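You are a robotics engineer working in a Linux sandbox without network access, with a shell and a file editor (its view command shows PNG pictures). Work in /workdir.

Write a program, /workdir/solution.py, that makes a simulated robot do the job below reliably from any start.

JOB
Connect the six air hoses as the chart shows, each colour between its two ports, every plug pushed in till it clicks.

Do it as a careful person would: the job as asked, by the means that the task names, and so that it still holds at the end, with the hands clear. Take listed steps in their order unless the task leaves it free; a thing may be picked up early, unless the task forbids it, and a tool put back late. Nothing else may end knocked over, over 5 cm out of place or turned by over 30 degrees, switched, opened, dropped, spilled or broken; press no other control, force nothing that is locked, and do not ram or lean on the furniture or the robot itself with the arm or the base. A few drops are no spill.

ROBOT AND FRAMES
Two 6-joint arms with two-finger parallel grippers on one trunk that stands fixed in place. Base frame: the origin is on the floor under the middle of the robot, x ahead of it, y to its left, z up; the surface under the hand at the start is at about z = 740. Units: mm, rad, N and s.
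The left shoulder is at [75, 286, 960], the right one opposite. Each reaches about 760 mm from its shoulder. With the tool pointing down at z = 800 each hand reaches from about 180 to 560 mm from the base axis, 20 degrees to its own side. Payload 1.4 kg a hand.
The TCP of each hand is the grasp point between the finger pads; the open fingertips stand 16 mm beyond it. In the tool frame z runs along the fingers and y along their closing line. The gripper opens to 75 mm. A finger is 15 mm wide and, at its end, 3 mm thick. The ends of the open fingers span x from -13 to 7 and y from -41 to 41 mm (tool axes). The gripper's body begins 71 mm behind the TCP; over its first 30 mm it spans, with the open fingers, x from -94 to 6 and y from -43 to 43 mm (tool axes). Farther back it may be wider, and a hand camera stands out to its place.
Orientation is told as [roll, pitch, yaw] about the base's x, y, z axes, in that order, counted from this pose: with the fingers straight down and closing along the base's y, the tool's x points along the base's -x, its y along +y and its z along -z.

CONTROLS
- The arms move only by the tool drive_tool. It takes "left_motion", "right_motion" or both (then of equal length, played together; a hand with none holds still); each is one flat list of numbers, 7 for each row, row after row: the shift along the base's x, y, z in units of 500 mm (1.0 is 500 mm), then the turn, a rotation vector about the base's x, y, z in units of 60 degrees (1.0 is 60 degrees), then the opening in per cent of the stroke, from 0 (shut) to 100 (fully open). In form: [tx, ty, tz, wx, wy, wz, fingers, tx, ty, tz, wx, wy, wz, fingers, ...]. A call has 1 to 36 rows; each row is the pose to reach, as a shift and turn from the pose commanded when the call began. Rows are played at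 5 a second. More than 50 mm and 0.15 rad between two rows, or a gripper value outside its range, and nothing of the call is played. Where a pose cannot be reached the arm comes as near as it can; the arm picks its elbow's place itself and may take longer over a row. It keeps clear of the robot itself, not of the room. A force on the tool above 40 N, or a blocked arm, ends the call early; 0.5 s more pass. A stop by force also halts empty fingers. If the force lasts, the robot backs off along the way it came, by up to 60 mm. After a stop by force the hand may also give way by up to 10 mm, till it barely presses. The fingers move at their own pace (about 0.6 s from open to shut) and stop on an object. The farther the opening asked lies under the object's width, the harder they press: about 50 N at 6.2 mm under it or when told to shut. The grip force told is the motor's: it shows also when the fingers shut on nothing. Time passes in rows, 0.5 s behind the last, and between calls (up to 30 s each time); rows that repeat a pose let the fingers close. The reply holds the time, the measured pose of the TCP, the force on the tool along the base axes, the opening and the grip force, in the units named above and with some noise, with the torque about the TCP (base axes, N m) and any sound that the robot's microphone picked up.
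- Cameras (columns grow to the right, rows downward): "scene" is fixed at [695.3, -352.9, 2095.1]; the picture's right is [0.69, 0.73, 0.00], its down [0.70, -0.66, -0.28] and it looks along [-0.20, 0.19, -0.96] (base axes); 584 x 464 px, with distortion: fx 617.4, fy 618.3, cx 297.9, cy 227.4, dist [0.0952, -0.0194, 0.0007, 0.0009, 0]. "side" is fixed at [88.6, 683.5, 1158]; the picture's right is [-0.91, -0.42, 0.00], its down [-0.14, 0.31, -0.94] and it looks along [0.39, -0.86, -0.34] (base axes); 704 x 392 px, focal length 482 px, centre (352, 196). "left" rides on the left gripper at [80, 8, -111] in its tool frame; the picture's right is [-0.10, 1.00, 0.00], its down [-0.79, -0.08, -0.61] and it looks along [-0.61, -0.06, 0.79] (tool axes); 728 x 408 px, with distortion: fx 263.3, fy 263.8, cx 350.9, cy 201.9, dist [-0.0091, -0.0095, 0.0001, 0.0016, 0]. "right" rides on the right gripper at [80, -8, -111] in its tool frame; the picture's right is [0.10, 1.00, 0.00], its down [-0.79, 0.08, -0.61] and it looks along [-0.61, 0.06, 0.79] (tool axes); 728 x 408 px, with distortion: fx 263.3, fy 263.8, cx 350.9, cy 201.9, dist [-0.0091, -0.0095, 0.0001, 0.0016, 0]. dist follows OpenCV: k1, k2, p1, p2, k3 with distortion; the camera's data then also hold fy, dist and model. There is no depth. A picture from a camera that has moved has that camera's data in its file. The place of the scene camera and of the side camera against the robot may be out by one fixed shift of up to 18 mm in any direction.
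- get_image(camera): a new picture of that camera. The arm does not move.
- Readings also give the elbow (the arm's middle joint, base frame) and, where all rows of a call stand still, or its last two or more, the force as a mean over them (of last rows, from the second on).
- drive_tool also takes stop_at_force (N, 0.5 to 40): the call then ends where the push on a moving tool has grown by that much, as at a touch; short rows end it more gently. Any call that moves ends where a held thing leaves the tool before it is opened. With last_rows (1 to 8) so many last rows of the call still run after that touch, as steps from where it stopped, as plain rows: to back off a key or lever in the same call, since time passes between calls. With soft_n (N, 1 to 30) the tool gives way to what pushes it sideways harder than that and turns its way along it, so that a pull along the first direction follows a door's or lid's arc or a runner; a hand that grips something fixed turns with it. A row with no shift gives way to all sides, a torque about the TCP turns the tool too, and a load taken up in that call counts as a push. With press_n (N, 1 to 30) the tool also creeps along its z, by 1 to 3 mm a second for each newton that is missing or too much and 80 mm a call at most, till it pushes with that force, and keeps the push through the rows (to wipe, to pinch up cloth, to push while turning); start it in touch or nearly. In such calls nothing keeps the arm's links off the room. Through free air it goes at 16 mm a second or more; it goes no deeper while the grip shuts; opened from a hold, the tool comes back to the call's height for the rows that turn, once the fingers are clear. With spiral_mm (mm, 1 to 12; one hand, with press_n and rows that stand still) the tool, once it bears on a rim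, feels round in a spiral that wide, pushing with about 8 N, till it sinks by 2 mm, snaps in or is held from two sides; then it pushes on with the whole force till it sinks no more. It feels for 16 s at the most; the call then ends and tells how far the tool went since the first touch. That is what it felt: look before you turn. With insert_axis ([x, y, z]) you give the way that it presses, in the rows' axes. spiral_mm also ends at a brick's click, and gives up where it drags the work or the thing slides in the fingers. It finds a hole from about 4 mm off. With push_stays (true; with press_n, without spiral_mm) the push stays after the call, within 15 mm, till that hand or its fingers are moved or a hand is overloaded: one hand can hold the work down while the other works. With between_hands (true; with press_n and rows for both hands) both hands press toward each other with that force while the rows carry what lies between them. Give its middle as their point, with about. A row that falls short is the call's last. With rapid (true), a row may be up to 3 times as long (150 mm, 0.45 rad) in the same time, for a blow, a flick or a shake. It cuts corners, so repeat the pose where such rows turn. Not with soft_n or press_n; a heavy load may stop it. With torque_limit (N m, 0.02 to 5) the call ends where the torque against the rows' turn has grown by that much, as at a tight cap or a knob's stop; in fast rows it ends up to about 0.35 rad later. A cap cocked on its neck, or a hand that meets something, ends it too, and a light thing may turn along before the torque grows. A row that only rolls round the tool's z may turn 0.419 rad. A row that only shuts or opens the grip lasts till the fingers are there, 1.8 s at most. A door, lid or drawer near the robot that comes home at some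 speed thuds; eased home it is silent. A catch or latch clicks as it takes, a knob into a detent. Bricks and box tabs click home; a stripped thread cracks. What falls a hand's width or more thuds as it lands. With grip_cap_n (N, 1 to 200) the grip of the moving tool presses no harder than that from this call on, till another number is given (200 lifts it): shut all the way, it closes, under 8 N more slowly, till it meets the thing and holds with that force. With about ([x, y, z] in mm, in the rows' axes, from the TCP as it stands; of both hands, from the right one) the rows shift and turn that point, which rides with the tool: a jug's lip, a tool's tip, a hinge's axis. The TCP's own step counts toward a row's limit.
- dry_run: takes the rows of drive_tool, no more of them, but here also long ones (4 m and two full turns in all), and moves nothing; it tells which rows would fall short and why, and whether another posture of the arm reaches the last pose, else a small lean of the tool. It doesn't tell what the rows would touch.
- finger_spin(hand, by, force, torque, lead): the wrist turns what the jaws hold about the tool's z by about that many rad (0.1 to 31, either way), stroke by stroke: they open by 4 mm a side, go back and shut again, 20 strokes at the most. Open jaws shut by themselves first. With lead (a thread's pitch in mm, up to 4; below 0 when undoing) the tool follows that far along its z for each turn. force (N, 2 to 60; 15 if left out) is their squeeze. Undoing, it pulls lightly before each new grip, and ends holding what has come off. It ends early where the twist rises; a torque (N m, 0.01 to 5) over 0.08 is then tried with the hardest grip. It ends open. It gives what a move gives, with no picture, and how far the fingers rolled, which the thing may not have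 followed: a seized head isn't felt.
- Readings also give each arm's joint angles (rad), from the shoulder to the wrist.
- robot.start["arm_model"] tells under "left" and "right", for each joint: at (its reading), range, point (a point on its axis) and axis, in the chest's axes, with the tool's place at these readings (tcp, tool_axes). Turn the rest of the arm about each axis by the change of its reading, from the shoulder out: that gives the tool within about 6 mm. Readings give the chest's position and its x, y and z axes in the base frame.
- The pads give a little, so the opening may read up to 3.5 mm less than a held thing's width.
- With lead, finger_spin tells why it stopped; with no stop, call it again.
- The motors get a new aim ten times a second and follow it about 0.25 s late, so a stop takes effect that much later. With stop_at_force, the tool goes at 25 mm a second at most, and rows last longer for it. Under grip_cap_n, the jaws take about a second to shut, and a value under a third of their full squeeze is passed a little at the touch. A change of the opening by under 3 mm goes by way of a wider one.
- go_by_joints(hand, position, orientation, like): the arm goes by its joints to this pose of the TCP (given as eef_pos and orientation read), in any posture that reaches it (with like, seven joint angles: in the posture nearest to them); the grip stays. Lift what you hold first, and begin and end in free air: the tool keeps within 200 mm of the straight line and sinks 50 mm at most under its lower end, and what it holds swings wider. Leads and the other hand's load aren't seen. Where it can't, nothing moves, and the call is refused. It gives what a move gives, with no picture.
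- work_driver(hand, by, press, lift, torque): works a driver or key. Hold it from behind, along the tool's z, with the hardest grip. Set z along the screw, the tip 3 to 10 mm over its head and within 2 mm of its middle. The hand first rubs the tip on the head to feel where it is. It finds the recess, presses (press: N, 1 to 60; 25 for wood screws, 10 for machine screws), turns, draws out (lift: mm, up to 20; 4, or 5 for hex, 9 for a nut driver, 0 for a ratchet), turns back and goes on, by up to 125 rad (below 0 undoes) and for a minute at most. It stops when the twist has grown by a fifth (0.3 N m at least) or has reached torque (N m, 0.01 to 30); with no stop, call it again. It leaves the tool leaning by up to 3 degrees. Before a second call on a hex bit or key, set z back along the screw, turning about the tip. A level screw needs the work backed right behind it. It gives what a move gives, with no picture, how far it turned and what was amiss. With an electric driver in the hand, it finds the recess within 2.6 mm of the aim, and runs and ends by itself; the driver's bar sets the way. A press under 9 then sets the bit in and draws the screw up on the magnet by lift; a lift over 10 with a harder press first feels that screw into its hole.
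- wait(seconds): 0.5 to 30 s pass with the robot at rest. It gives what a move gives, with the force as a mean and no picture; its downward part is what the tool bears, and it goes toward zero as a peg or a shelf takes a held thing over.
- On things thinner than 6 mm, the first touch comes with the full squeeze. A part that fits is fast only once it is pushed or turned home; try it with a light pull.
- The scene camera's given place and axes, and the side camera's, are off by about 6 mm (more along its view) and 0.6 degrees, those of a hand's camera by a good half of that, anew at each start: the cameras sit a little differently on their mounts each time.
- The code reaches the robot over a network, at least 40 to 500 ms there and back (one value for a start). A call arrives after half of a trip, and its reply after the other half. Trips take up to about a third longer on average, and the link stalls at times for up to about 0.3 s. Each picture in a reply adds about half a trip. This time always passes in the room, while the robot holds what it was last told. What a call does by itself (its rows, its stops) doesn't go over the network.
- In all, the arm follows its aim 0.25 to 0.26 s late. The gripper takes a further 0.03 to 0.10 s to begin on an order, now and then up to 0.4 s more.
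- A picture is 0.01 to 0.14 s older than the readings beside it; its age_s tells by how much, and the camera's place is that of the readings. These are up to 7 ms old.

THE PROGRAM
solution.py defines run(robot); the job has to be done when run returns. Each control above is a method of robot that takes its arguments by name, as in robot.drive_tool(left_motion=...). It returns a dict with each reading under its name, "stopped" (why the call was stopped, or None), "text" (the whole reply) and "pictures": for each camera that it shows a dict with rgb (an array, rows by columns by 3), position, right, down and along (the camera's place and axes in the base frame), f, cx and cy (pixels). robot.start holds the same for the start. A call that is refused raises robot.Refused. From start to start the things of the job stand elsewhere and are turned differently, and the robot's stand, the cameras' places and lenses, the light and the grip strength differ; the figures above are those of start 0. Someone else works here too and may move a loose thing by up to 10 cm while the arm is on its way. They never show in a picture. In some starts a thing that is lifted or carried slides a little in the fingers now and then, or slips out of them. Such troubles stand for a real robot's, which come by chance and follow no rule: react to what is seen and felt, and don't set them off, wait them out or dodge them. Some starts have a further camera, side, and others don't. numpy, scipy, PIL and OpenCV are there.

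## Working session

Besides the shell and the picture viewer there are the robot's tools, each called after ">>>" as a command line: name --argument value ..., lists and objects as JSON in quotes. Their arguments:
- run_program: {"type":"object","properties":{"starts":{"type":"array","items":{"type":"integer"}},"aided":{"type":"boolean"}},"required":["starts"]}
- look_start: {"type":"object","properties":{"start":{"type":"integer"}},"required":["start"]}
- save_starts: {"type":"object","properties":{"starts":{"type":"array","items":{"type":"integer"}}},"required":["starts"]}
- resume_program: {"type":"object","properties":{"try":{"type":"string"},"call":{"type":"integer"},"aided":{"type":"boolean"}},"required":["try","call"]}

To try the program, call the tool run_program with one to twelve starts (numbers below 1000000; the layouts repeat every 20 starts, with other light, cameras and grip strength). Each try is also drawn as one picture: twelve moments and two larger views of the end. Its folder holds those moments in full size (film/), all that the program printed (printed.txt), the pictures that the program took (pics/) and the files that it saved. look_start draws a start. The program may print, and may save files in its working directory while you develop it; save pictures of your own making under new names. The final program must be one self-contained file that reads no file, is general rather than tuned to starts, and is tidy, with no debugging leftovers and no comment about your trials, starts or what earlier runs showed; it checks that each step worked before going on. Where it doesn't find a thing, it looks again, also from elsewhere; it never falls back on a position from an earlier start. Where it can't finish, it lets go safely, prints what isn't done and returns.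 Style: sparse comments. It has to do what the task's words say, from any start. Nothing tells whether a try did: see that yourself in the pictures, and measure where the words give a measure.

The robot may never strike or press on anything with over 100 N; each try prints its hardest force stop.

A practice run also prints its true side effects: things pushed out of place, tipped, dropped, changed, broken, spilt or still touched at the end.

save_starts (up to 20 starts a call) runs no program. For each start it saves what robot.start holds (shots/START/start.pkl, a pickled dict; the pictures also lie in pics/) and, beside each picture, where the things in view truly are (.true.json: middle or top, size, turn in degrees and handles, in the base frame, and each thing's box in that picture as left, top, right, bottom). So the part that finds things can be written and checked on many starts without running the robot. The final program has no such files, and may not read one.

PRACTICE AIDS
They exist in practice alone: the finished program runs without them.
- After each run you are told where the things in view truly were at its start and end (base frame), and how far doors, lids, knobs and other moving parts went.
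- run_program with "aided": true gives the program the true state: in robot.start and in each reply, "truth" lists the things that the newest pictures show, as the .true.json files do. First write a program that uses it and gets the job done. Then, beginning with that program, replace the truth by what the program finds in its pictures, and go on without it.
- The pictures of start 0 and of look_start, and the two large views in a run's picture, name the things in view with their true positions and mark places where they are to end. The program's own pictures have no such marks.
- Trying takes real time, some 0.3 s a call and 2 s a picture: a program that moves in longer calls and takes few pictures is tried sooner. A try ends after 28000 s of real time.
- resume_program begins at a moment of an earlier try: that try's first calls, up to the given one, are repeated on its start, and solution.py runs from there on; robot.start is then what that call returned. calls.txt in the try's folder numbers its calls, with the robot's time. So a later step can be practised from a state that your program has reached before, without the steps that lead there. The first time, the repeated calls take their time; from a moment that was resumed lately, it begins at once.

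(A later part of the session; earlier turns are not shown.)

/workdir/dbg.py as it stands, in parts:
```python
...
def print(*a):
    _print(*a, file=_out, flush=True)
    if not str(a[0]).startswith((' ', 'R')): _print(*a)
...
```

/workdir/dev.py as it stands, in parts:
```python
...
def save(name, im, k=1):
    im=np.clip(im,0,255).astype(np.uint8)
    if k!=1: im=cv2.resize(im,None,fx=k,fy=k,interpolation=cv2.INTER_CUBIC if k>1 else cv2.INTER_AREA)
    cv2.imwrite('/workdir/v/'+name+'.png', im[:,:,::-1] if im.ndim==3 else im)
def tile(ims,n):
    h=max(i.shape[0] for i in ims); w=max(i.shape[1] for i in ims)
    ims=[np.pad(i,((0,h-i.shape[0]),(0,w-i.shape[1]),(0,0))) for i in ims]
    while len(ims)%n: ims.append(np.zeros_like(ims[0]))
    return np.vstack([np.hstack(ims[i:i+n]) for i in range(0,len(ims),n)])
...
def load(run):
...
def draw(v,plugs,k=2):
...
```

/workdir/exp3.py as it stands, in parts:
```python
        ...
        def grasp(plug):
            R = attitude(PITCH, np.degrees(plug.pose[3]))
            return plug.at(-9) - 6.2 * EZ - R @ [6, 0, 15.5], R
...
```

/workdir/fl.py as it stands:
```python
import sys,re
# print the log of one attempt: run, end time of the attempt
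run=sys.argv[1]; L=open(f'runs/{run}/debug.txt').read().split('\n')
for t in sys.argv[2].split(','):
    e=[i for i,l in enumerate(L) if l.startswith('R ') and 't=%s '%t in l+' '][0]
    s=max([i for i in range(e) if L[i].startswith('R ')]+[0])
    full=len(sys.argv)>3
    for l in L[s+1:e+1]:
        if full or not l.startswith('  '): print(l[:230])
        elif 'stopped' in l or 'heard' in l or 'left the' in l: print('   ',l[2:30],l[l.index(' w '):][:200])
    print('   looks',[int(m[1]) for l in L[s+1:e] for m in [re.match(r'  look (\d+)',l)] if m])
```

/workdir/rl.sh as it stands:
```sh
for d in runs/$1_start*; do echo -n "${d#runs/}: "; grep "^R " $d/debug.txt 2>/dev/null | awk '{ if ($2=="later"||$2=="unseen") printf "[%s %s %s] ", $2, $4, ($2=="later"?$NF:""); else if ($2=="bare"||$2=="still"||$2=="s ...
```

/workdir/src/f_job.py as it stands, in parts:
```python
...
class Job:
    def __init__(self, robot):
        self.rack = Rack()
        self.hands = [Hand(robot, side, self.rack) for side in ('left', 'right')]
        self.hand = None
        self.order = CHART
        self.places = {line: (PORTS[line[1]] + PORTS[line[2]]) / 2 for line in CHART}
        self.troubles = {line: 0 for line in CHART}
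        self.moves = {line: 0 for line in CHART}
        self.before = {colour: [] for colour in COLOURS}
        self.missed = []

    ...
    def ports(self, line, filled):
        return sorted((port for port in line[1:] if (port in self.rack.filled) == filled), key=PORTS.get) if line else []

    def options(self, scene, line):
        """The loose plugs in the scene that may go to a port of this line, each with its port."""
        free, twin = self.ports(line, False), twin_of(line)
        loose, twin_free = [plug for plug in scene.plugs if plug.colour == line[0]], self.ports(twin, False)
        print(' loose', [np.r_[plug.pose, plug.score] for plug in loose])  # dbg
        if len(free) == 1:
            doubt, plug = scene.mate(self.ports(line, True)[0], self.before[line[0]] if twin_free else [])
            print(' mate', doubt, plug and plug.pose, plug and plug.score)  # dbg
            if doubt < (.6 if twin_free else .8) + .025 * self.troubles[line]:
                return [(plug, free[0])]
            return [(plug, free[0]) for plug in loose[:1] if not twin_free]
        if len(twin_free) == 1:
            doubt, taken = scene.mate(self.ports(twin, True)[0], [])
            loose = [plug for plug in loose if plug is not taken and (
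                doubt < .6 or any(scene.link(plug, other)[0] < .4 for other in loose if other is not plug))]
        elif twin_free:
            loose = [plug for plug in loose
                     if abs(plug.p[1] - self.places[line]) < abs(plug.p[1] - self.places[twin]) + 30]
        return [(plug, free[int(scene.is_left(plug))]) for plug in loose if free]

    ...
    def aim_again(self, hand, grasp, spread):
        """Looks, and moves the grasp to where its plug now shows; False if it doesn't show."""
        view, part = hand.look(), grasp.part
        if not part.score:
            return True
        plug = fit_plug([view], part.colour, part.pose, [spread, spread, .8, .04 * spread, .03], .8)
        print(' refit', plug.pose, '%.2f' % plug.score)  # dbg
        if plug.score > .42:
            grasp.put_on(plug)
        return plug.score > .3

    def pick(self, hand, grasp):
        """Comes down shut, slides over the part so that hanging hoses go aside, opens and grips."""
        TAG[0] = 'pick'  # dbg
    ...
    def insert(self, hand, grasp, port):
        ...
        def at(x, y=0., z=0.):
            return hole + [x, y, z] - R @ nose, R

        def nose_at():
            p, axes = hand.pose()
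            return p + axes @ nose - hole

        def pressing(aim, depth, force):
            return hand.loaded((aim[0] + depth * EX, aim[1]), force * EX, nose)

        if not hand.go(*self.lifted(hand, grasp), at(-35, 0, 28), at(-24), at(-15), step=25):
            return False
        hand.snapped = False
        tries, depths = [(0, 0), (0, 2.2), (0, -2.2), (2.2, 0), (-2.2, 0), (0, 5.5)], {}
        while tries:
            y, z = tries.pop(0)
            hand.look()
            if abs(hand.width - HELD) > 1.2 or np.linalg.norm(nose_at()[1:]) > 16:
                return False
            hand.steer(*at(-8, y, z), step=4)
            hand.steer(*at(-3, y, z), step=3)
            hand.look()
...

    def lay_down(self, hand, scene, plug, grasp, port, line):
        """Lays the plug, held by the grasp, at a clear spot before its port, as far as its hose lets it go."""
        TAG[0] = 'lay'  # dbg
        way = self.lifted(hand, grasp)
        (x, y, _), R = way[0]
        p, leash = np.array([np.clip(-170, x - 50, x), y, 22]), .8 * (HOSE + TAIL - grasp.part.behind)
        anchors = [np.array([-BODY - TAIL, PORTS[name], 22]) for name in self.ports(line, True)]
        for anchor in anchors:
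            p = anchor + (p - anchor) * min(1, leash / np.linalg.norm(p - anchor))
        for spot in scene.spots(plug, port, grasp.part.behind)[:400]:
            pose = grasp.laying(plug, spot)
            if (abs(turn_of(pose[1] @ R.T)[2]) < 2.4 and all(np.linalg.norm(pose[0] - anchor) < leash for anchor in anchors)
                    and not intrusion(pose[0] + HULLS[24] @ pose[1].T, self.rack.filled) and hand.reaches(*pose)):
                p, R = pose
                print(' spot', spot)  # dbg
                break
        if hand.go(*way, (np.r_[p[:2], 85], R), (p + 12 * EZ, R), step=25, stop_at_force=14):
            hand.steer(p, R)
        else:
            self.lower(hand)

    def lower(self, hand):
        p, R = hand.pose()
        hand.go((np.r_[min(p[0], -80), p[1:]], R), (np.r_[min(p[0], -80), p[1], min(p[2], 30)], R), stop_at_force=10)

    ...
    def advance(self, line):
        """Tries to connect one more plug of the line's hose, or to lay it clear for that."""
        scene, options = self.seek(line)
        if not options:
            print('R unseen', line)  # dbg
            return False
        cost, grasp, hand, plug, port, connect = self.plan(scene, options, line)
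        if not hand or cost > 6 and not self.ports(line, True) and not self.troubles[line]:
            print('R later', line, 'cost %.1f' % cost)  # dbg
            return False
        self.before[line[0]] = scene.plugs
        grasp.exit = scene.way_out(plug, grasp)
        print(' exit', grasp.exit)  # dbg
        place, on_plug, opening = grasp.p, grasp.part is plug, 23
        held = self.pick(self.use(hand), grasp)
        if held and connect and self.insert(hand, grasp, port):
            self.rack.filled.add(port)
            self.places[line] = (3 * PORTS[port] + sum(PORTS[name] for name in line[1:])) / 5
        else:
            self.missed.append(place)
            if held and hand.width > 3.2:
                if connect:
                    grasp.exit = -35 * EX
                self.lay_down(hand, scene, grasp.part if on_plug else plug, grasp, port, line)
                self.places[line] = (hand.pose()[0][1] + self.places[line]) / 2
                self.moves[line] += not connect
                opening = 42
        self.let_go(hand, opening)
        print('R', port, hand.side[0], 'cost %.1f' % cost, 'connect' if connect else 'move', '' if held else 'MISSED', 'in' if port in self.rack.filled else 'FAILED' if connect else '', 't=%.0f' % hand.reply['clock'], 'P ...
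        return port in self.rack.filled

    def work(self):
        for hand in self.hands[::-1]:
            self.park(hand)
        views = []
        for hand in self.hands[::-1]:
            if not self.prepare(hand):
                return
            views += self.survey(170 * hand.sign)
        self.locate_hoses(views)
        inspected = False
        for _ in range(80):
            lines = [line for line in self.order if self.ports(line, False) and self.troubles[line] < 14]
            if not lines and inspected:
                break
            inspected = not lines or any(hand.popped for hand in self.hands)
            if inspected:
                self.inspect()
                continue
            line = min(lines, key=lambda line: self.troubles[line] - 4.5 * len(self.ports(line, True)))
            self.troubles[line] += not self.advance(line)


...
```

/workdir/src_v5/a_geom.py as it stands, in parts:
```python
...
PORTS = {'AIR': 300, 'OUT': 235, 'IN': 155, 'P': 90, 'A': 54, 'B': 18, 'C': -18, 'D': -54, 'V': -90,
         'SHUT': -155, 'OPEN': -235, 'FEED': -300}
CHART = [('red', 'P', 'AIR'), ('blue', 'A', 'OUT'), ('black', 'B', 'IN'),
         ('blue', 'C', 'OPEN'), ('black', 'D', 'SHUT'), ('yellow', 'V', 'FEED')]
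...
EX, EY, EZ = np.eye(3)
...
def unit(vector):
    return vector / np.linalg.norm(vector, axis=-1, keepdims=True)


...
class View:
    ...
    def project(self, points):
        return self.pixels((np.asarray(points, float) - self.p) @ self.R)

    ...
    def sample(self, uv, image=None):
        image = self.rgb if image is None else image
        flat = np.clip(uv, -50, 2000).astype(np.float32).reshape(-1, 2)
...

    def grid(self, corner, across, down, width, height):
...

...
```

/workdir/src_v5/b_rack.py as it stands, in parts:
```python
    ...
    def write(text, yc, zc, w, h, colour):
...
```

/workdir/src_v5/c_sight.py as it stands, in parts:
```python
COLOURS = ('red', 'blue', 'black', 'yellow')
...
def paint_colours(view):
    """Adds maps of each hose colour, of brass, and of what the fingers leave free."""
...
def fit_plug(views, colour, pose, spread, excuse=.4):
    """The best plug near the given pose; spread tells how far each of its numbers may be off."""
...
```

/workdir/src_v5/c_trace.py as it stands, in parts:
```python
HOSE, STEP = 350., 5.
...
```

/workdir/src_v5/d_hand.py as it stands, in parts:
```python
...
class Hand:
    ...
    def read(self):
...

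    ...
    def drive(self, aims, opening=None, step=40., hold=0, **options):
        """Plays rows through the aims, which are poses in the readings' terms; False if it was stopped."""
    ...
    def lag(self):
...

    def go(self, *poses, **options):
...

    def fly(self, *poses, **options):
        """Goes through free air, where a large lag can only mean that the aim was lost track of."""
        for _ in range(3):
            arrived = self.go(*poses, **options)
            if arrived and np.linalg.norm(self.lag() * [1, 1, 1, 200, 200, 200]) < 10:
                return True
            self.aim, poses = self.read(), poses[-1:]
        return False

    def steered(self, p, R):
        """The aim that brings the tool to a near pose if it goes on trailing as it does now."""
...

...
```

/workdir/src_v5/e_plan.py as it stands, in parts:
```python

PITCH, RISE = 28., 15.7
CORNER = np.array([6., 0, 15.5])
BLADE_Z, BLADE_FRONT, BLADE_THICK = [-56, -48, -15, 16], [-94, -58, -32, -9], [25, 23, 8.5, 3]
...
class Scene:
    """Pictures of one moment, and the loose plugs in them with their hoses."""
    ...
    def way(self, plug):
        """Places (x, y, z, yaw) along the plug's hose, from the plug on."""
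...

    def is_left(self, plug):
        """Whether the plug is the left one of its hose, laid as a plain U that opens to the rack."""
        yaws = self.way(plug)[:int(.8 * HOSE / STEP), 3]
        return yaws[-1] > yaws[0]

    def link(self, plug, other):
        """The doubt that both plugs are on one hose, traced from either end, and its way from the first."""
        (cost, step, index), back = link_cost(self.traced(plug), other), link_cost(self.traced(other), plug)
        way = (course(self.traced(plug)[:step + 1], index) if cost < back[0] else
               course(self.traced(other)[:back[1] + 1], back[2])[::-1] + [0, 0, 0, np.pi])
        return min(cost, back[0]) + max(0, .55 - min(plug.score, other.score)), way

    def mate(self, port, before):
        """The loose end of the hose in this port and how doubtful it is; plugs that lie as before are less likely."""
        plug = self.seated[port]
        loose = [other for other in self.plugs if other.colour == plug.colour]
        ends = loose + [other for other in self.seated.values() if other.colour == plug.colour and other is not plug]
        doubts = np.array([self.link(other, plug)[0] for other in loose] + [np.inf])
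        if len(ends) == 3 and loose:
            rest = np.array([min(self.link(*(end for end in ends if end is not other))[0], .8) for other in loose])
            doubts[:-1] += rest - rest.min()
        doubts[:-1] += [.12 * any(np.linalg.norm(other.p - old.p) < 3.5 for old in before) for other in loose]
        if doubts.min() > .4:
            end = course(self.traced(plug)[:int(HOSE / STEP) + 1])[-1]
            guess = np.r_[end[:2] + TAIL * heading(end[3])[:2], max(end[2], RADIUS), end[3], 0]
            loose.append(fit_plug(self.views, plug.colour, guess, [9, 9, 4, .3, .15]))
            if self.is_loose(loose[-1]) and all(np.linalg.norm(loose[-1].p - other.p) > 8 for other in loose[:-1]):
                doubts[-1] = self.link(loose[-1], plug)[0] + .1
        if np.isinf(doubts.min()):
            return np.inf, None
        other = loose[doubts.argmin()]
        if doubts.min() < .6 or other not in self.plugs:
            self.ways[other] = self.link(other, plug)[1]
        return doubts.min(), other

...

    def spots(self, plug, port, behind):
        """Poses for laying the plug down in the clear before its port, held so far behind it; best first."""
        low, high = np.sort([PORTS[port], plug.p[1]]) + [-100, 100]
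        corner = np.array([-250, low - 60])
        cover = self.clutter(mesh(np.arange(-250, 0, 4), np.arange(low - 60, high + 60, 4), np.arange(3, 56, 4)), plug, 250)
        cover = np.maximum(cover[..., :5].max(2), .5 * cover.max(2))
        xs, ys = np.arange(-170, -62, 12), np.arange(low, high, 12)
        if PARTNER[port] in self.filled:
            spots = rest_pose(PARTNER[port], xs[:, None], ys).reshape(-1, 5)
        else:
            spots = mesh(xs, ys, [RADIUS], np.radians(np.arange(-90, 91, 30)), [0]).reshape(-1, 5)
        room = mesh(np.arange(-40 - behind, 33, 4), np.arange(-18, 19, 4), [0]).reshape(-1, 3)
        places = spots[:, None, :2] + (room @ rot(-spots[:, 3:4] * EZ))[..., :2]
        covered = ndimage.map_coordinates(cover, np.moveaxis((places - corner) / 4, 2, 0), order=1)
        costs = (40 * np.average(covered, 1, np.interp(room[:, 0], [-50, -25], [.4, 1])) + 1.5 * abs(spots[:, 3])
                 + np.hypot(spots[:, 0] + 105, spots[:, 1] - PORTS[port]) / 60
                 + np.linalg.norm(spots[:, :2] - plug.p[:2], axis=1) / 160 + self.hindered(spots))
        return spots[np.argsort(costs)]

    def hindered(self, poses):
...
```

View /workdir/v/a.png

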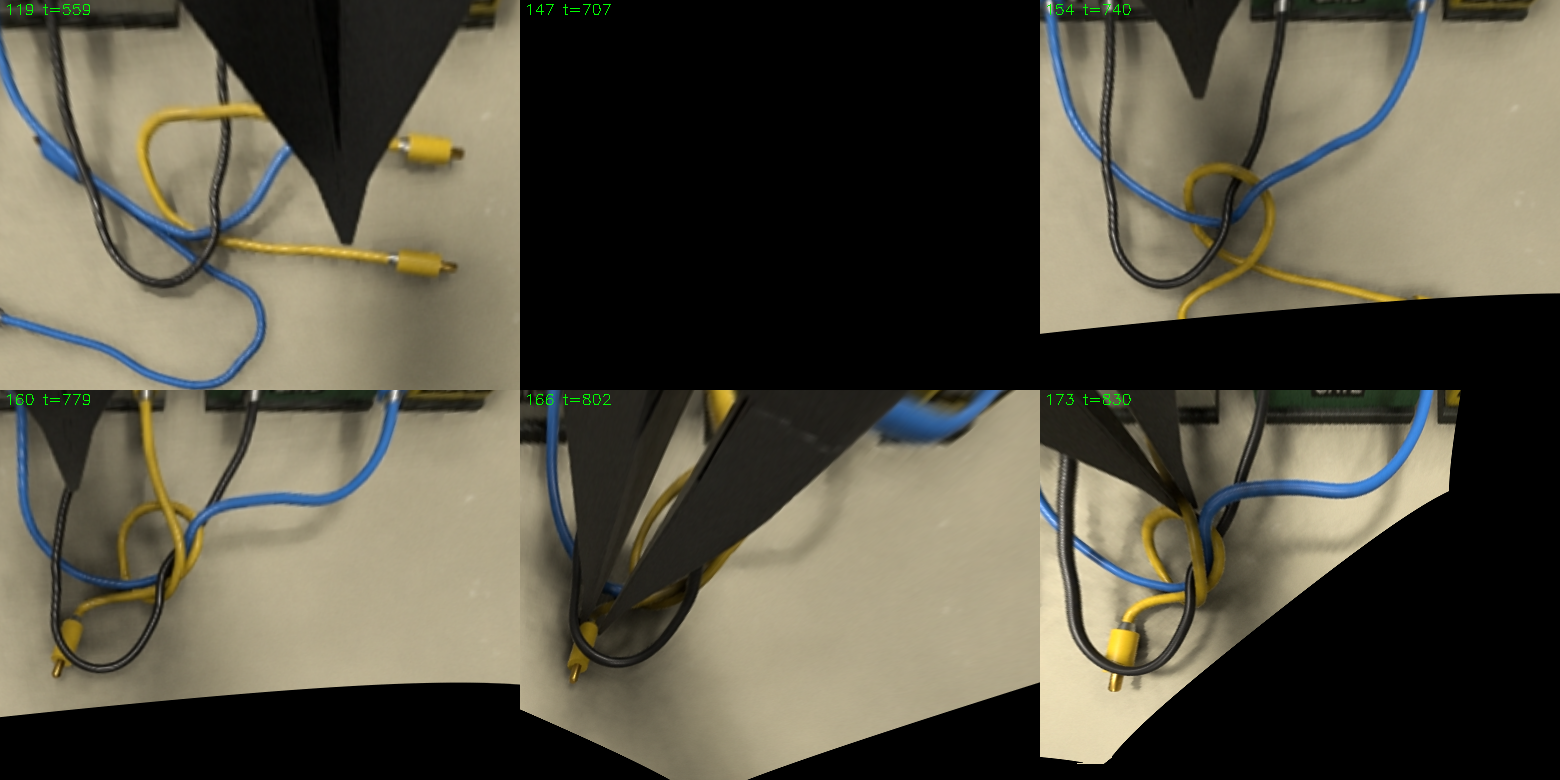

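```bash
cd /workdir && python - <<'EOF'
import re
def sub(path, old, new):
    s = open(path).read()
    assert s.count(old) == 1, (path, old, s.count(old))
    open(path, 'w').write(s.replace(old, new))
E, F = 'src/e_plan.py', 'src/f_job.py'

# a. chirality from both plugs
sub(E, '''        yaws = self.way(plug)[:int(.8 * HOSE / STEP), 3]
        return yaws[-1] > yaws[0]
''', '''        turn = self.turning(plug)
        others = [other for other in self.plugs if other.colour == plug.colour and other is not plug]
        doubts = [self.link(plug, other)[0] for other in others]
        if min(doubts, default=1) < .8:
            other = others[np.argmin(doubts)]
            turn = (turn - self.turning(other)) / 2 + .7 * np.cross(unit(other.p - plug.p), plug.axis + other.axis)[2]
        return turn > 0
''')
sub(E, '''    def is_left(self, plug):
''', '''    def turning(self, plug):
        yaws = self.way(plug)[:int(.8 * HOSE / STEP), 3]
        return yaws[-1] - yaws[0]

    def is_left(self, plug):
''')

# e. a clear plug wins where only one loose end is expected
sub(E, '''    def mate(self, port, before):
''', '''    def mate(self, port, before, alone=False):
''')
sub(E, '''        doubts[:-1] += [.12 * any(np.linalg.norm(other.p - old.p) < 3.5 for old in before) for other in loose]
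        if doubts.min() > .4:
''', '''        doubts[:-1] += [.12 * any(np.linalg.norm(other.p - old.p) < 3.5 for old in before) for other in loose]
        clear = [k for k, other in enumerate(loose) if alone and other.score > .68]
        if len(clear) == 1:
            doubts[np.arange(len(doubts)) != clear[0]] = np.inf
        elif doubts.min() > .4:
''')
sub(F, '''            doubt, plug = scene.mate(self.ports(line, True)[0], self.before[line[0]] if twin_free else [])
''', '''            doubt, plug = scene.mate(self.ports(line, True)[0], self.before[line[0]] if twin_free else [], not twin_free)
''')

# b. spots that were used already
sub(E, '''    def spots(self, plug, port, behind):
        """Poses for laying the plug down in the clear before its port, held so far behind it; best first."""
''', '''    def spots(self, plug, port, behind, used):
        """Poses for laying the plug down in the clear before its port, held so far behind it; best first."""
''')
sub(E, '''        return spots[np.argsort(costs)]
''', '''        for spot in used:
            costs += 4 * np.exp(-(np.linalg.norm(spots[:, :2] - spot[:2], axis=1) / 35) ** 2)
        return spots[np.argsort(costs)]
''')
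sub(F, '''        self.moves = {line: 0 for line in CHART}
''', '''        self.moves = {line: 0 for line in CHART}
        self.spots = {port: [] for port in PORTS}
''')
sub(F, '''    def lay_down(self, hand, scene, plug, grasp, port, line):
        """Lays the plug, held by the grasp, at a clear spot before its port, as far as its hose lets it go."""
''', '''    def lay_down(self, hand, plug, grasp, spots, line):
        """Lays the plug, held by the grasp, at the first of the spots that its hose and the arm allow; gives that spot."""
''')
sub(F, '''        for spot in scene.spots(plug, port, grasp.part.behind)[:400]:
''', '''        for spot in spots[:400]:
''')
sub(F, '''        else:
            self.lower(hand)

    def lower''', '''        else:
            self.lower(hand)
        return spot

    def lower''')
sub(F, '''                if connect:
                    grasp.exit = -35 * EX
                self.lay_down(hand, scene, grasp.part if on_plug else plug, grasp, port, line)
''', '''                plug = grasp.part if on_plug else plug
                spots = scene.spots(plug, port, grasp.part.behind, self.spots[port])
                if connect and not self.ports(line, True):
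                    spots = np.vstack([plug.pose + np.r_[grasp.exit, 0, 0], spots])
                if connect:
                    grasp.exit = -35 * EX
                self.spots[port].append(self.lay_down(hand, plug, grasp, spots, line))
''')

# c. go on pulling where the hose holds the plug off its port
sub(F, '''        hand.snapped = False
        tries, depths''', '''        for _ in range(3):
            if np.linalg.norm(nose_at()[1:]) < 11 or np.linalg.norm(hand.lag()[:3]) > 40:
                break
            print('R heldoff', nose_at())  # dbg
            if not hand.drive([hand.steered(*at(x, 0, z)) for x, z in ((-35, 20), (-24, 0), (-15, 0))], step=12):
                return False
        hand.snapped = False
        tries, depths''')

# d. order
sub(F, '''            print('R later', line, 'cost %.1f' % cost)  # dbg
''', '''            print('R later', line, 'cost %.1f' % cost)  # dbg
            self.troubles[line] += 2
''')
sub(F, '''self.troubles[line] < 14]''', '''self.troubles[line] < 20]''')
sub(F, '''for _ in range(80):''', '''for _ in range(100):''')
sub(F, '''key=lambda line: self.troubles[line] - 4.5 * len(self.ports(line, True)))''', '''key=lambda line: self.troubles[line] // 3 - 1.5 * len(self.ports(line, True)))''')

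# f. wider search for a plug that was pushed
sub(F, '''        print(' refit', plug.pose, '%.2f' % plug.score)  # dbg
''', '''        print(' refit', plug.pose, '%.2f' % plug.score)  # dbg
        if plug.score < .5:
            pushed = fit_plug([view], part.colour, part.pose, [6, 6, 1.5, .25, .1], .8)
            print(' wide', pushed.pose, '%.2f' % pushed.score)  # dbg
            if pushed.score > max(.55, plug.score + .15):
                plug = pushed
''')
EOF
grep -n "refit" runs/014_start78/debug.txt | tail -22; python fl.py 014_start78 797,865,894,922,946 | grep -E "looks|width|short"
```

```text
477: refit [-151.19 -331.58    7.      0.27    0.  ] 0.84
481: refit [-150.37 -331.24    7.      0.28    0.  ] 0.70
518: refit [ -79.2  -179.06    7.      0.64    0.  ] 0.84
522: refit [ -78.28 -179.1     7.      0.64    0.  ] 0.79
596: refit [-169.91 -261.7     7.      0.02    0.  ] 0.75
600: refit [-170.32 -262.04    7.      0.04    0.  ] 0.66
742: refit [ -61.25 -138.67   11.69    0.54   -0.44] 0.53
747: refit [ -63.26 -140.86   11.95    0.5    -0.51] 0.41
774: refit [ -69.93 -136.47   11.44    0.37   -0.41] 0.62
779: refit [ -70.4  -139.51   11.5     0.44   -0.41] 0.63
812: refit [ -79.53 -148.62    9.25    0.23   -0.26] 0.64
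817: refit [ -80.25 -151.58    9.09    0.14   -0.27] 0.16
843: refit [ -84.66 -167.6     9.66   -0.2    -0.26] 0.58
848: refit [ -81.49 -172.72    9.91   -0.15   -0.23] 0.48
875: refit [ -96.72 -167.17   11.09   -0.18   -0.39] 0.60
880: refit [ -96.81 -173.78   10.96   -0.09   -0.38] 0.39
908: refit [-112.98 -172.17   14.24   -0.52   -0.49] 0.60
913: refit [-112.84 -165.29   14.19   -0.67   -0.53] 0.59
934: refit [-123.51 -163.18   10.36   -1.32    0.01] 0.66
939: refit [-123.7  -160.85   10.33   -1.32   -0.01] 0.58
990: refit [ -95.16 -172.79   13.54   -0.48   -0.34] 0.47
995: refit [ -95.14 -165.46   13.6    -0.36   -0.41] 0.52
 short [0.66 1.   3.45] [-2.5  1.   2.9]
 width 0.0
   looks [159, 160, 161, 162, 163, 164, 165]
 short [-0.77  1.9   5.42] [-4.9 -2.9 11.6]
 width 0.0
   looks [174, 175, 176, 177, 178, 179, 180]
 short [2.   0.6  2.86] [-0.5  1.4  2.5]
 width 0.0
   looks [181, 182, 183, 184, 185, 186, 187]
 short [3.64 1.74 1.9 ] [2.9 1.5 2.6]
 width 0.0
   looks [188, 189, 190, 191, 192, 193, 194]
   looks [195, 196, 197, 198, 199, 200]
```

```bash
cd /workdir && cat > m33.py <<'EOF'
from dev import *
V=load('014_start78')
cases=[(164,[-61.25,-138.67,11.69,.54,-.44]),(179,[-79.53,-148.62,9.25,.23,-.26]),(186,[-84.66,-167.6,9.66,-.2,-.26]),(193,[-96.72,-167.17,11.09,-.18,-.39]),(200,[-112.98,-172.17,14.24,-.52,-.49])]
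ims=[]
for i,pose in cases:
    for j in (i-1,i,i+1):
        v=paint_colours(V[j])
        a=fit_plug([v],'blue',pose,[2.5,2.5,.8,.1,.03],.8); b=fit_plug([v],'blue',pose,[6,6,1.5,.25,.1],.8)
        if j==i: print(i,a.pose,round(a.score,2),b.pose,round(b.score,2))
        im=draw(v,[a,b] if j==i else [],2); u=v.project(pose[:3])*2; cx,cy=im.shape[1]-int(u[0]),im.shape[0]-int(u[1])
        im=np.pad(im,((200,200),(200,200),(0,0)))[cy+70:cy+330,cx+50:cx+350]
        ims.append(np.clip(im*1.2,0,255))
ims=[ims[3*k+r] for r in range(3) for k in range(5)]
save('a',tile(ims,5))
EOF
python m33.py
```

```text
164 [ -63.24 -140.86   11.99    0.5    -0.52] 0.41 [ -61.99 -145.76   11.84    0.57   -0.43] 0.59
179 [ -80.32 -151.61    9.14    0.14   -0.27] 0.16 [ -74.72 -160.97    8.22    0.13   -0.12] 0.68
186 [ -81.87 -172.63    9.77   -0.14   -0.24] 0.47 [ -76.91 -176.75   10.13   -0.02   -0.24] 0.7
193 [ -96.61 -173.84   10.84   -0.08   -0.38] 0.39 [ -86.81 -178.76   11.94   -0.3    -0.37] 0.46
200 [-112.29 -165.87   14.26   -0.68   -0.54] 0.56 [-115.62 -163.42   15.28   -0.66   -0.57] 0.7
```

View /workdir/v/a.png

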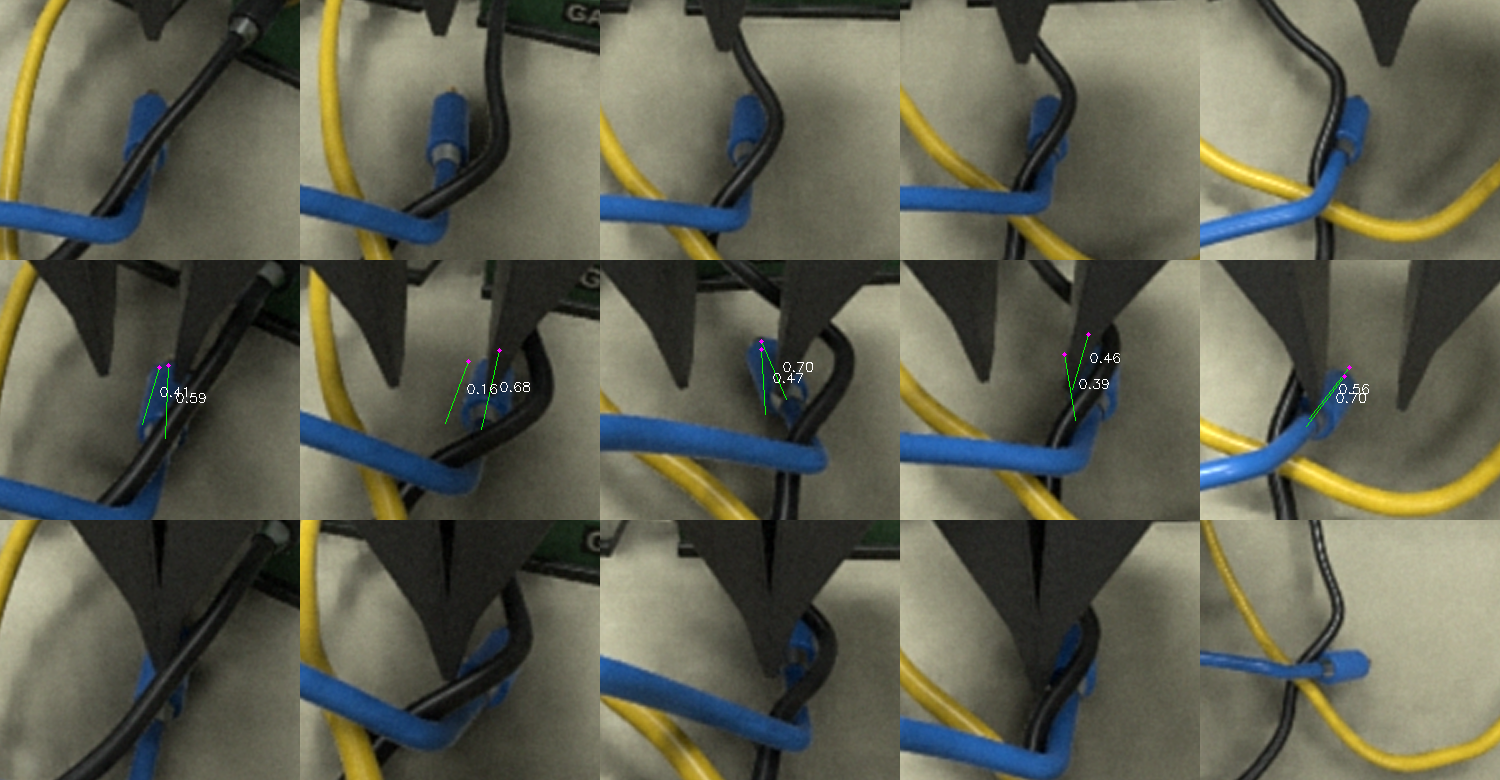

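```bash
cd /workdir && python - <<'EOF'
def sub(path, old, new):
    s = open(path).read()
    assert s.count(old) == 1, (path, old, s.count(old))
    open(path, 'w').write(s.replace(old, new))
F = 'src/f_job.py'
sub(F, '''            self.missed.append(place)
''', '''            self.missed.append(place)
            self.moves[line] = max(-1, self.moves[line] - 1) if connect else self.moves[line] + held
''')
sub(F, '''                self.moves[line] += not connect
''', '')
EOF
sed -i 's/out.get(.clock., 0) > 1600/out.get("clock", 0) > 2000/' dbg.py
sed -i 's/\$2=="bare"||/$2=="heldoff"||$2=="bare"||/' rl.sh
cat > m34.py <<'EOF'
from dev import *
# chirality, old against new, on the surveys of first plugs
import re
for run in sorted(glob.glob('runs/014_start*')):
    V=load(run[5:]); idx=[i for i,v in enumerate(V) if v.log['tag']=='survey' and V[i-1].log['tag']!='survey']
    for i in idx[1:]:
        if i+4>=len(V) or V[i+4].log['tag']!='pick': continue
        filled=V[i].log['filled']
        if len(filled)%2: continue
        views=[paint_colours(v) for v in V[i:i+4]]
        sc=Scene(views,filled)
        for c in COLOURS:
            P=[p for p in sc.plugs if p.colour==c]
            o=[sc.turning(p)>0 for p in P]; n=[sc.is_left(p) for p in P]
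            if o!=n: print(run[5:],i,c,[(p.pose[[0,1,3]].round(1).tolist(),round(sc.turning(p),1),a,b) for p,a,b in zip(P,o,n)],flush=True)
        for v in views: del v.maps, v.rgb
EOF
timeout 550 python m34.py 2>&1 | sed 's/np.float64//g; s/np.True_/L/g; s/np.False_/R/g' | cut -c1-260
```

```text
014_start61 20 blue [([-142.7, 208.4, 0.1], (3.2), L, L), ([-133.3, 139.2, 0.1], (-3.2), R, R), ([-59.0, -19.2, -0.3], (3.1), L, L), ([-74.9, -46.7, -1.0], (3.6), L, R)]
014_start61 131 yellow [([-133.6, -331.9, -1.7], (-3.1), R, R), ([-112.2, -328.4, -1.1], (-3.7), R, L), ([-130.9, -292.1, 1.3], (1.5), L, L)]
014_start61 149 yellow [([-133.3, -330.8, -1.8], (-3.1), R, R), ([-112.7, -328.3, -1.1], (-3.9), R, L)]
014_start70 115 black [([-217.4, -168.8, -0.9], (-0.7), R, R), ([-137.0, -19.6, -0.1], (-1.4), R, L)]
014_start73 60 blue [([-80.6, 231.3, -0.5], (3.2), L, L), ([-116.6, 171.4, -0.5], (-3.3), R, R), ([-80.1, -6.1, 0.4], (-2.9), R, R), ([-99.3, 4.0, 1.1], (-3.6), R, L)]
014_start73 78 blue [([-79.6, -7.6, 0.6], (-3.1), R, R), ([-99.3, 3.5, 1.1], (-3.7), R, L)]
014_start73 96 blue [([-79.5, -5.4, 0.5], (-3.2), R, R), ([-98.3, 4.5, 1.1], (-3.6), R, L)]
014_start75 32 blue [([-98.1, 143.2, -0.1], (-3.5), R, L), ([-79.3, 53.5, 0.2], (2.9), L, L), ([-74.4, -15.9, 0.1], (-3.3), R, R)]
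```

```bash
cd /workdir && cat > m35.py <<'EOF'
from dev import *
ims=[]
for run,i,c,x,y in (('014_start61',20,'blue',-130,0),('014_start61',149,'yellow',-130,-260),('014_start70',115,'black',-150,-90),('014_start73',78,'blue',-130,0),('014_start75',32,'blue',-130,70)):
    V=load(run); views=[paint_colours(v) for v in V[i:i+4]]; sc=Scene(views,V[i].log['filled'],[c])
    P=sc.plugs
    print(run,i,[(p.pose[[0,1,3]].round(1).tolist(),round(float(p.score),2)) for p in P]); print(np.array([[sc.link(a,b)[0] if a is not b else 0 for b in P] for a in P]))
    H=170;k=260/H
    v=views[1]; im=v.sample(v.grid([x+H*.75,y+H,8],-EY/k,-EX/k,int(2*H*k),int(1.5*H*k))); im=np.clip(im*170/np.percentile(im,85),0,255).astype(np.uint8).copy()
    for p,col in zip(P,[(0,255,0),(255,0,255),(255,255,255),(255,128,0)]):
        w=sc.way(p); cv2.polylines(im,[np.c_[(y+H-w[:,1])*k,(x+H*.75-w[:,0])*k].astype(np.int32)],False,col,1)
        cv2.putText(im,'L' if sc.is_left(p) else 'R',(int((y+H-p.p[1])*k),int((x+H*.75-p.p[0])*k)),0,.6,col,2)
    ims.append(im)
save('a',tile(ims,3))
EOF
python m35.py
```

```text
014_start61 20 [([-142.7, 208.4, 0.1], 0.88), ([-133.3, 139.2, 0.1], 0.86), ([-59.0, -19.2, -0.3], 0.75), ([-74.9, -46.7, -1.0], 0.73)]
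[[0.   0.13 1.14 1.22]
 [0.13 0.   1.13 1.1 ]
 [1.14 1.13 0.   0.09]
 [1.22 1.1  0.09 0.  ]]
014_start61 149 [([-133.3, -330.8, -1.8], 0.78), ([-112.7, -328.3, -1.1], 0.76)]
[[0.  0.2]
 [0.2 0. ]]
014_start70 115 [([-217.4, -168.8, -0.9], 0.79), ([-137.0, -19.6, -0.1], 0.78)]
[[0.   0.43]
 [0.43 0.  ]]
014_start73 78 [([-79.6, -7.6, 0.6], 0.52), ([-99.3, 3.5, 1.1], 0.51)]
[[0.  0.2]
 [0.2 0. ]]
014_start75 32 [([-98.1, 143.2, -0.1], 0.77), ([-79.3, 53.5, 0.2], 0.76), ([-74.4, -15.9, 0.1], 0.67)]
[[0.   1.08 0.64]
 [1.08 0.   0.1 ]
 [0.64 0.1  0.  ]]
```

View /workdir/v/a.png

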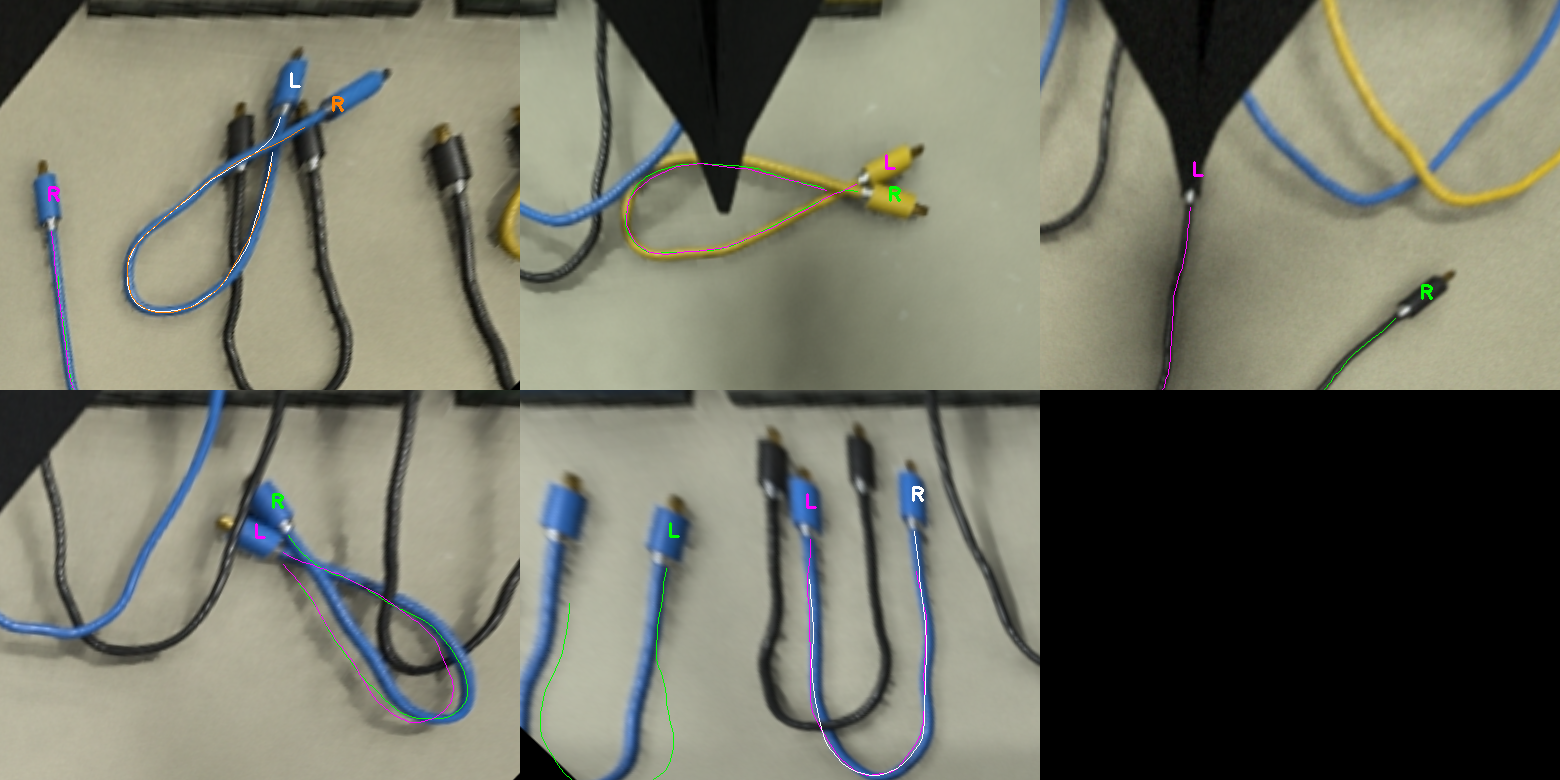

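```bash
cd /workdir && python - <<'EOF'
def sub(path, old, new):
    s = open(path).read()
    assert s.count(old) == 1, (path, old, s.count(old))
    open(path, 'w').write(s.replace(old, new))
E='src/e_plan.py'
s=open(E).read()
a=s.index('    def turning(self, plug):'); b=s.index('    def link(self')
s=s[:a]+'''    def is_left(self, plug):
        """Whether the plug is the left one of its hose, laid as a plain U that opens to the rack."""
        links = [self.link(plug, other) for other in self.plugs if other.colour == plug.colour and other is not plug]
        way = min(links + [(.6, self.way(plug)[:int(.8 * HOSE / STEP)])], key=lambda link: link[0])[1]
        return way[-1, 3] > way[0, 3]

'''+s[b:]
open(E,'w').write(s)
s=open('m34.py').read()
s=s.replace("sc.turning(p)","turning(sc,p)").replace("import re","def turning(sc,p):\n    y=sc.way(p)[:56,3]; return y[-1]-y[0]")
open('m34.py','w').write(s)
s=open('m35.py').read()
s=s.replace("('014_start75',32,'blue',-130,70))","('014_start75',32,'blue',-130,70),('014_start78',int(sys.argv[1]),'blue',-150,-70))")
open('m35.py','w').write(s)
EOF
python fl.py 014_start78 594 | cut -c1-250; python m35.py 117 | tail -3
```

```text
 loose [array([-74.35, -15.59,   7.  ,   0.07,   0.  ,   0.68]), array([-70.26, -33.6 ,   7.  ,   0.38,   0.  ,   0.66])]
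 plan C True left part [-74.35 -15.59   7.     0.07   0.  ] score 0.68 cost 8.6 met 3.2 hit 0.4 in 0.6 -13 28.0 -14 21 3 False entry [-0.42  5.99  0.  ]
 plan OPEN True right part [-70.26 -33.6    7.     0.38   0.  ] score 0.66 cost 16.9 met 7.8 hit 0.6 in 2.2 -13 34 14 21 -3 False entry [-3.36 -7.79  0.  ]
 plan C False left part [-115.25  -18.48    7.      0.07    0.  ] score 0.00 cost 8.4 met 0.2 hit 0.0 in -0.0 -7 28.0 0 21 0 False entry [0. 0. 0.]
 plan OPEN False right part [-117.35  -53.07    7.      0.45    0.  ] score 0.00 cost 12.4 met 3.2 hit 0.0 in 1.3 -7 12 0 21 0 False entry [-10.61   8.21   0.  ]
 exit [-47.06  -5.98   0.  ]
 beside [-1.48  0.41 15.8 ]
 short [-0.17  0.74  1.47] [-3.  -2.6  1.9]
 width 5.2
 spot [-170. -263.    7.    0.    0.]
R OPEN r cost 12.4 move   t=594 
   looks [122, 123, 124, 125, 126, 127, 128]
014_start78 117 [([-69.4, -33.6, 0.4], 0.61), ([-73.2, -15.4, 0.1], 0.51)]
[[0.   0.24]
 [0.24 0.  ]]
```

```bash
cd /workdir && python m35.py 129 | tail -3; (timeout 500 python m34.py 2>&1 | sed 's/np.float64//g; s/np.True_/L/g; s/np.False_/R/g' | cut -c1-260)
```

```text
014_start78 129 [([-171.9, -262.6, 0.0], 0.89), ([-205.9, -114.6, 0.7], 0.89)]
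[[0.   1.91]
 [1.91 0.  ]]
014_start61 20 blue [([-142.7, 208.4, 0.1], (3.2), L, L), ([-133.3, 139.2, 0.1], (-3.2), R, R), ([-59.0, -19.2, -0.3], (3.1), L, R), ([-74.9, -46.7, -1.0], (3.6), L, L)]
014_start61 131 yellow [([-133.6, -331.9, -1.7], (-3.1), R, L), ([-112.2, -328.4, -1.1], (-3.7), R, R), ([-130.9, -292.1, 1.3], (1.5), L, L)]
014_start61 149 yellow [([-133.3, -330.8, -1.8], (-3.1), R, L), ([-112.7, -328.3, -1.1], (-3.9), R, R)]
014_start70 115 black [([-217.4, -168.8, -0.9], (-0.7), R, R), ([-137.0, -19.6, -0.1], (-1.4), R, L)]
014_start73 60 blue [([-80.6, 231.3, -0.5], (3.2), L, L), ([-116.6, 171.4, -0.5], (-3.3), R, R), ([-80.1, -6.1, 0.4], (-2.9), R, L), ([-99.3, 4.0, 1.1], (-3.6), R, R)]
014_start73 78 blue [([-79.6, -7.6, 0.6], (-3.1), R, L), ([-99.3, 3.5, 1.1], (-3.7), R, R)]
014_start73 96 blue [([-79.5, -5.4, 0.5], (-3.2), R, L), ([-98.3, 4.5, 1.1], (-3.6), R, R)]
```

View /workdir/v/a.png

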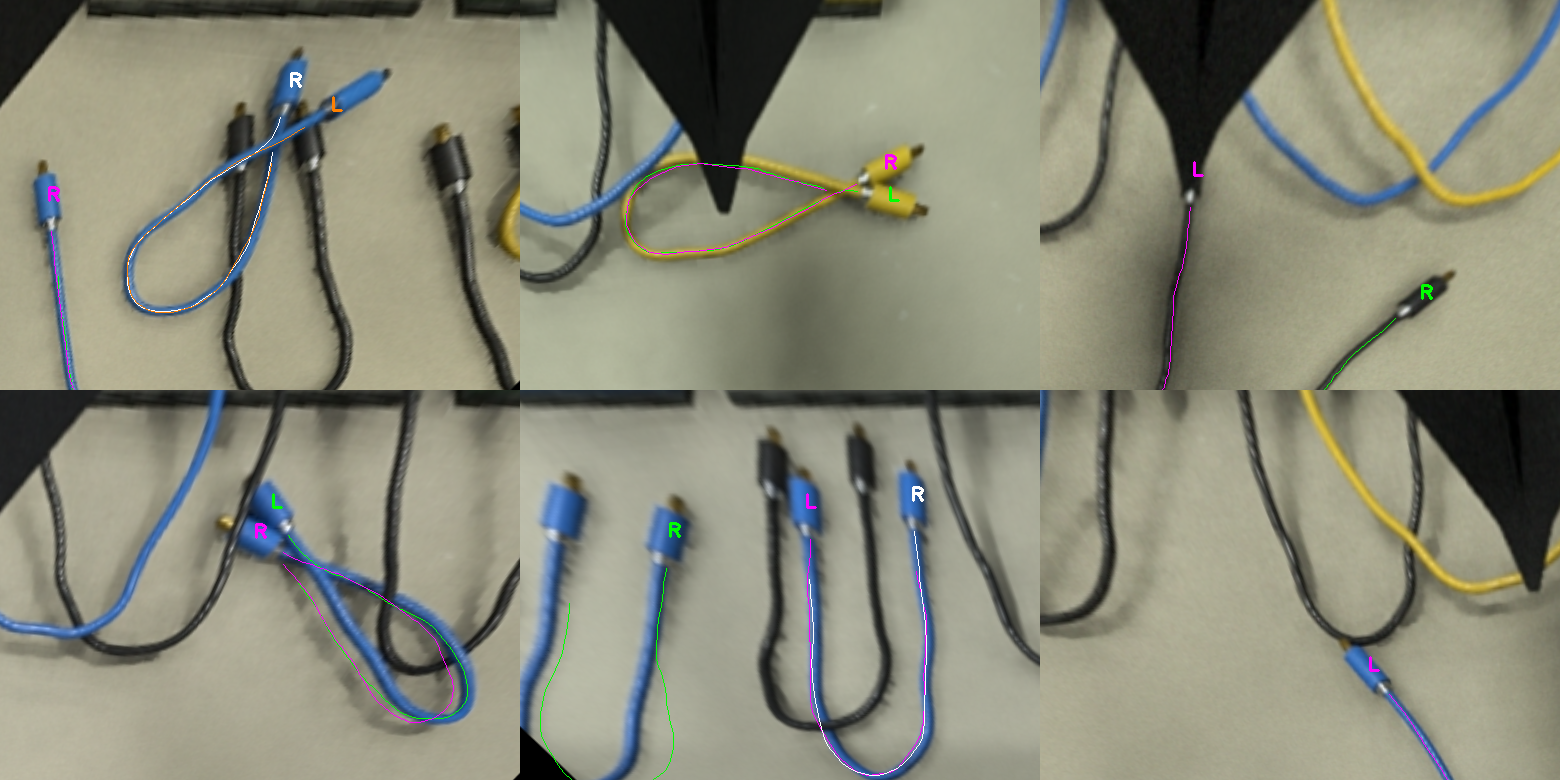

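```bash
cd /workdir && python - <<'EOF'
E='src/e_plan.py'
s=open(E).read()
a=s.index('    def is_left(self, plug):'); b=s.index('    def link(self')
s=s[:a]+'''    def is_left(self, plug):
        """Whether the plug is the left one of its hose, laid as a plain U that opens to the rack."""
        others = [other for other in self.plugs if other.colour == plug.colour and other is not plug]
        links = [self.link(plug, other) for other in others] + [(.6, self.way(plug)[:int(.8 * HOSE / STEP)])]
        doubt, way = min(links, key=lambda link: link[0])
        if others and doubt == .6 and way[:, 0].min() < SIGHT_X:
            other = min(others, key=lambda other: np.linalg.norm(other.p - plug.p))
            return np.cross(other.p - plug.p, plug.axis + other.axis)[2] > 0
        return way[-1, 3] > way[0, 3]

'''+s[b:]
s=s.replace("PITCH, RISE = 28., 15.7\n","PITCH, RISE, SIGHT_X = 28., 15.7, -300.\n")
open(E,'w').write(s)
EOF
cat > m36.py <<'EOF'
from dev import *
V=load('014_start78'); i=129
sc=Scene([paint_colours(v) for v in V[i:i+4]],V[i].log['filled'],['blue'])
print([(p.pose,sc.is_left(p),sc.way(p)[:56,0].min()) for p in sc.plugs])
EOF
python m36.py; cat src/*.py dbg.py > solution.py; python -c "import ast;ast.parse(open('solution.py').read())"; cp -r src src_v6
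```

```text
[(array([-171.91, -262.58,    7.  ,    0.01,    0.  ]), np.False_, np.float64(-465.44829249779747)), (array([-205.88, -114.56,    8.81,    0.71,   -0.02]), np.True_, np.float64(-419.5918081673066))]
```

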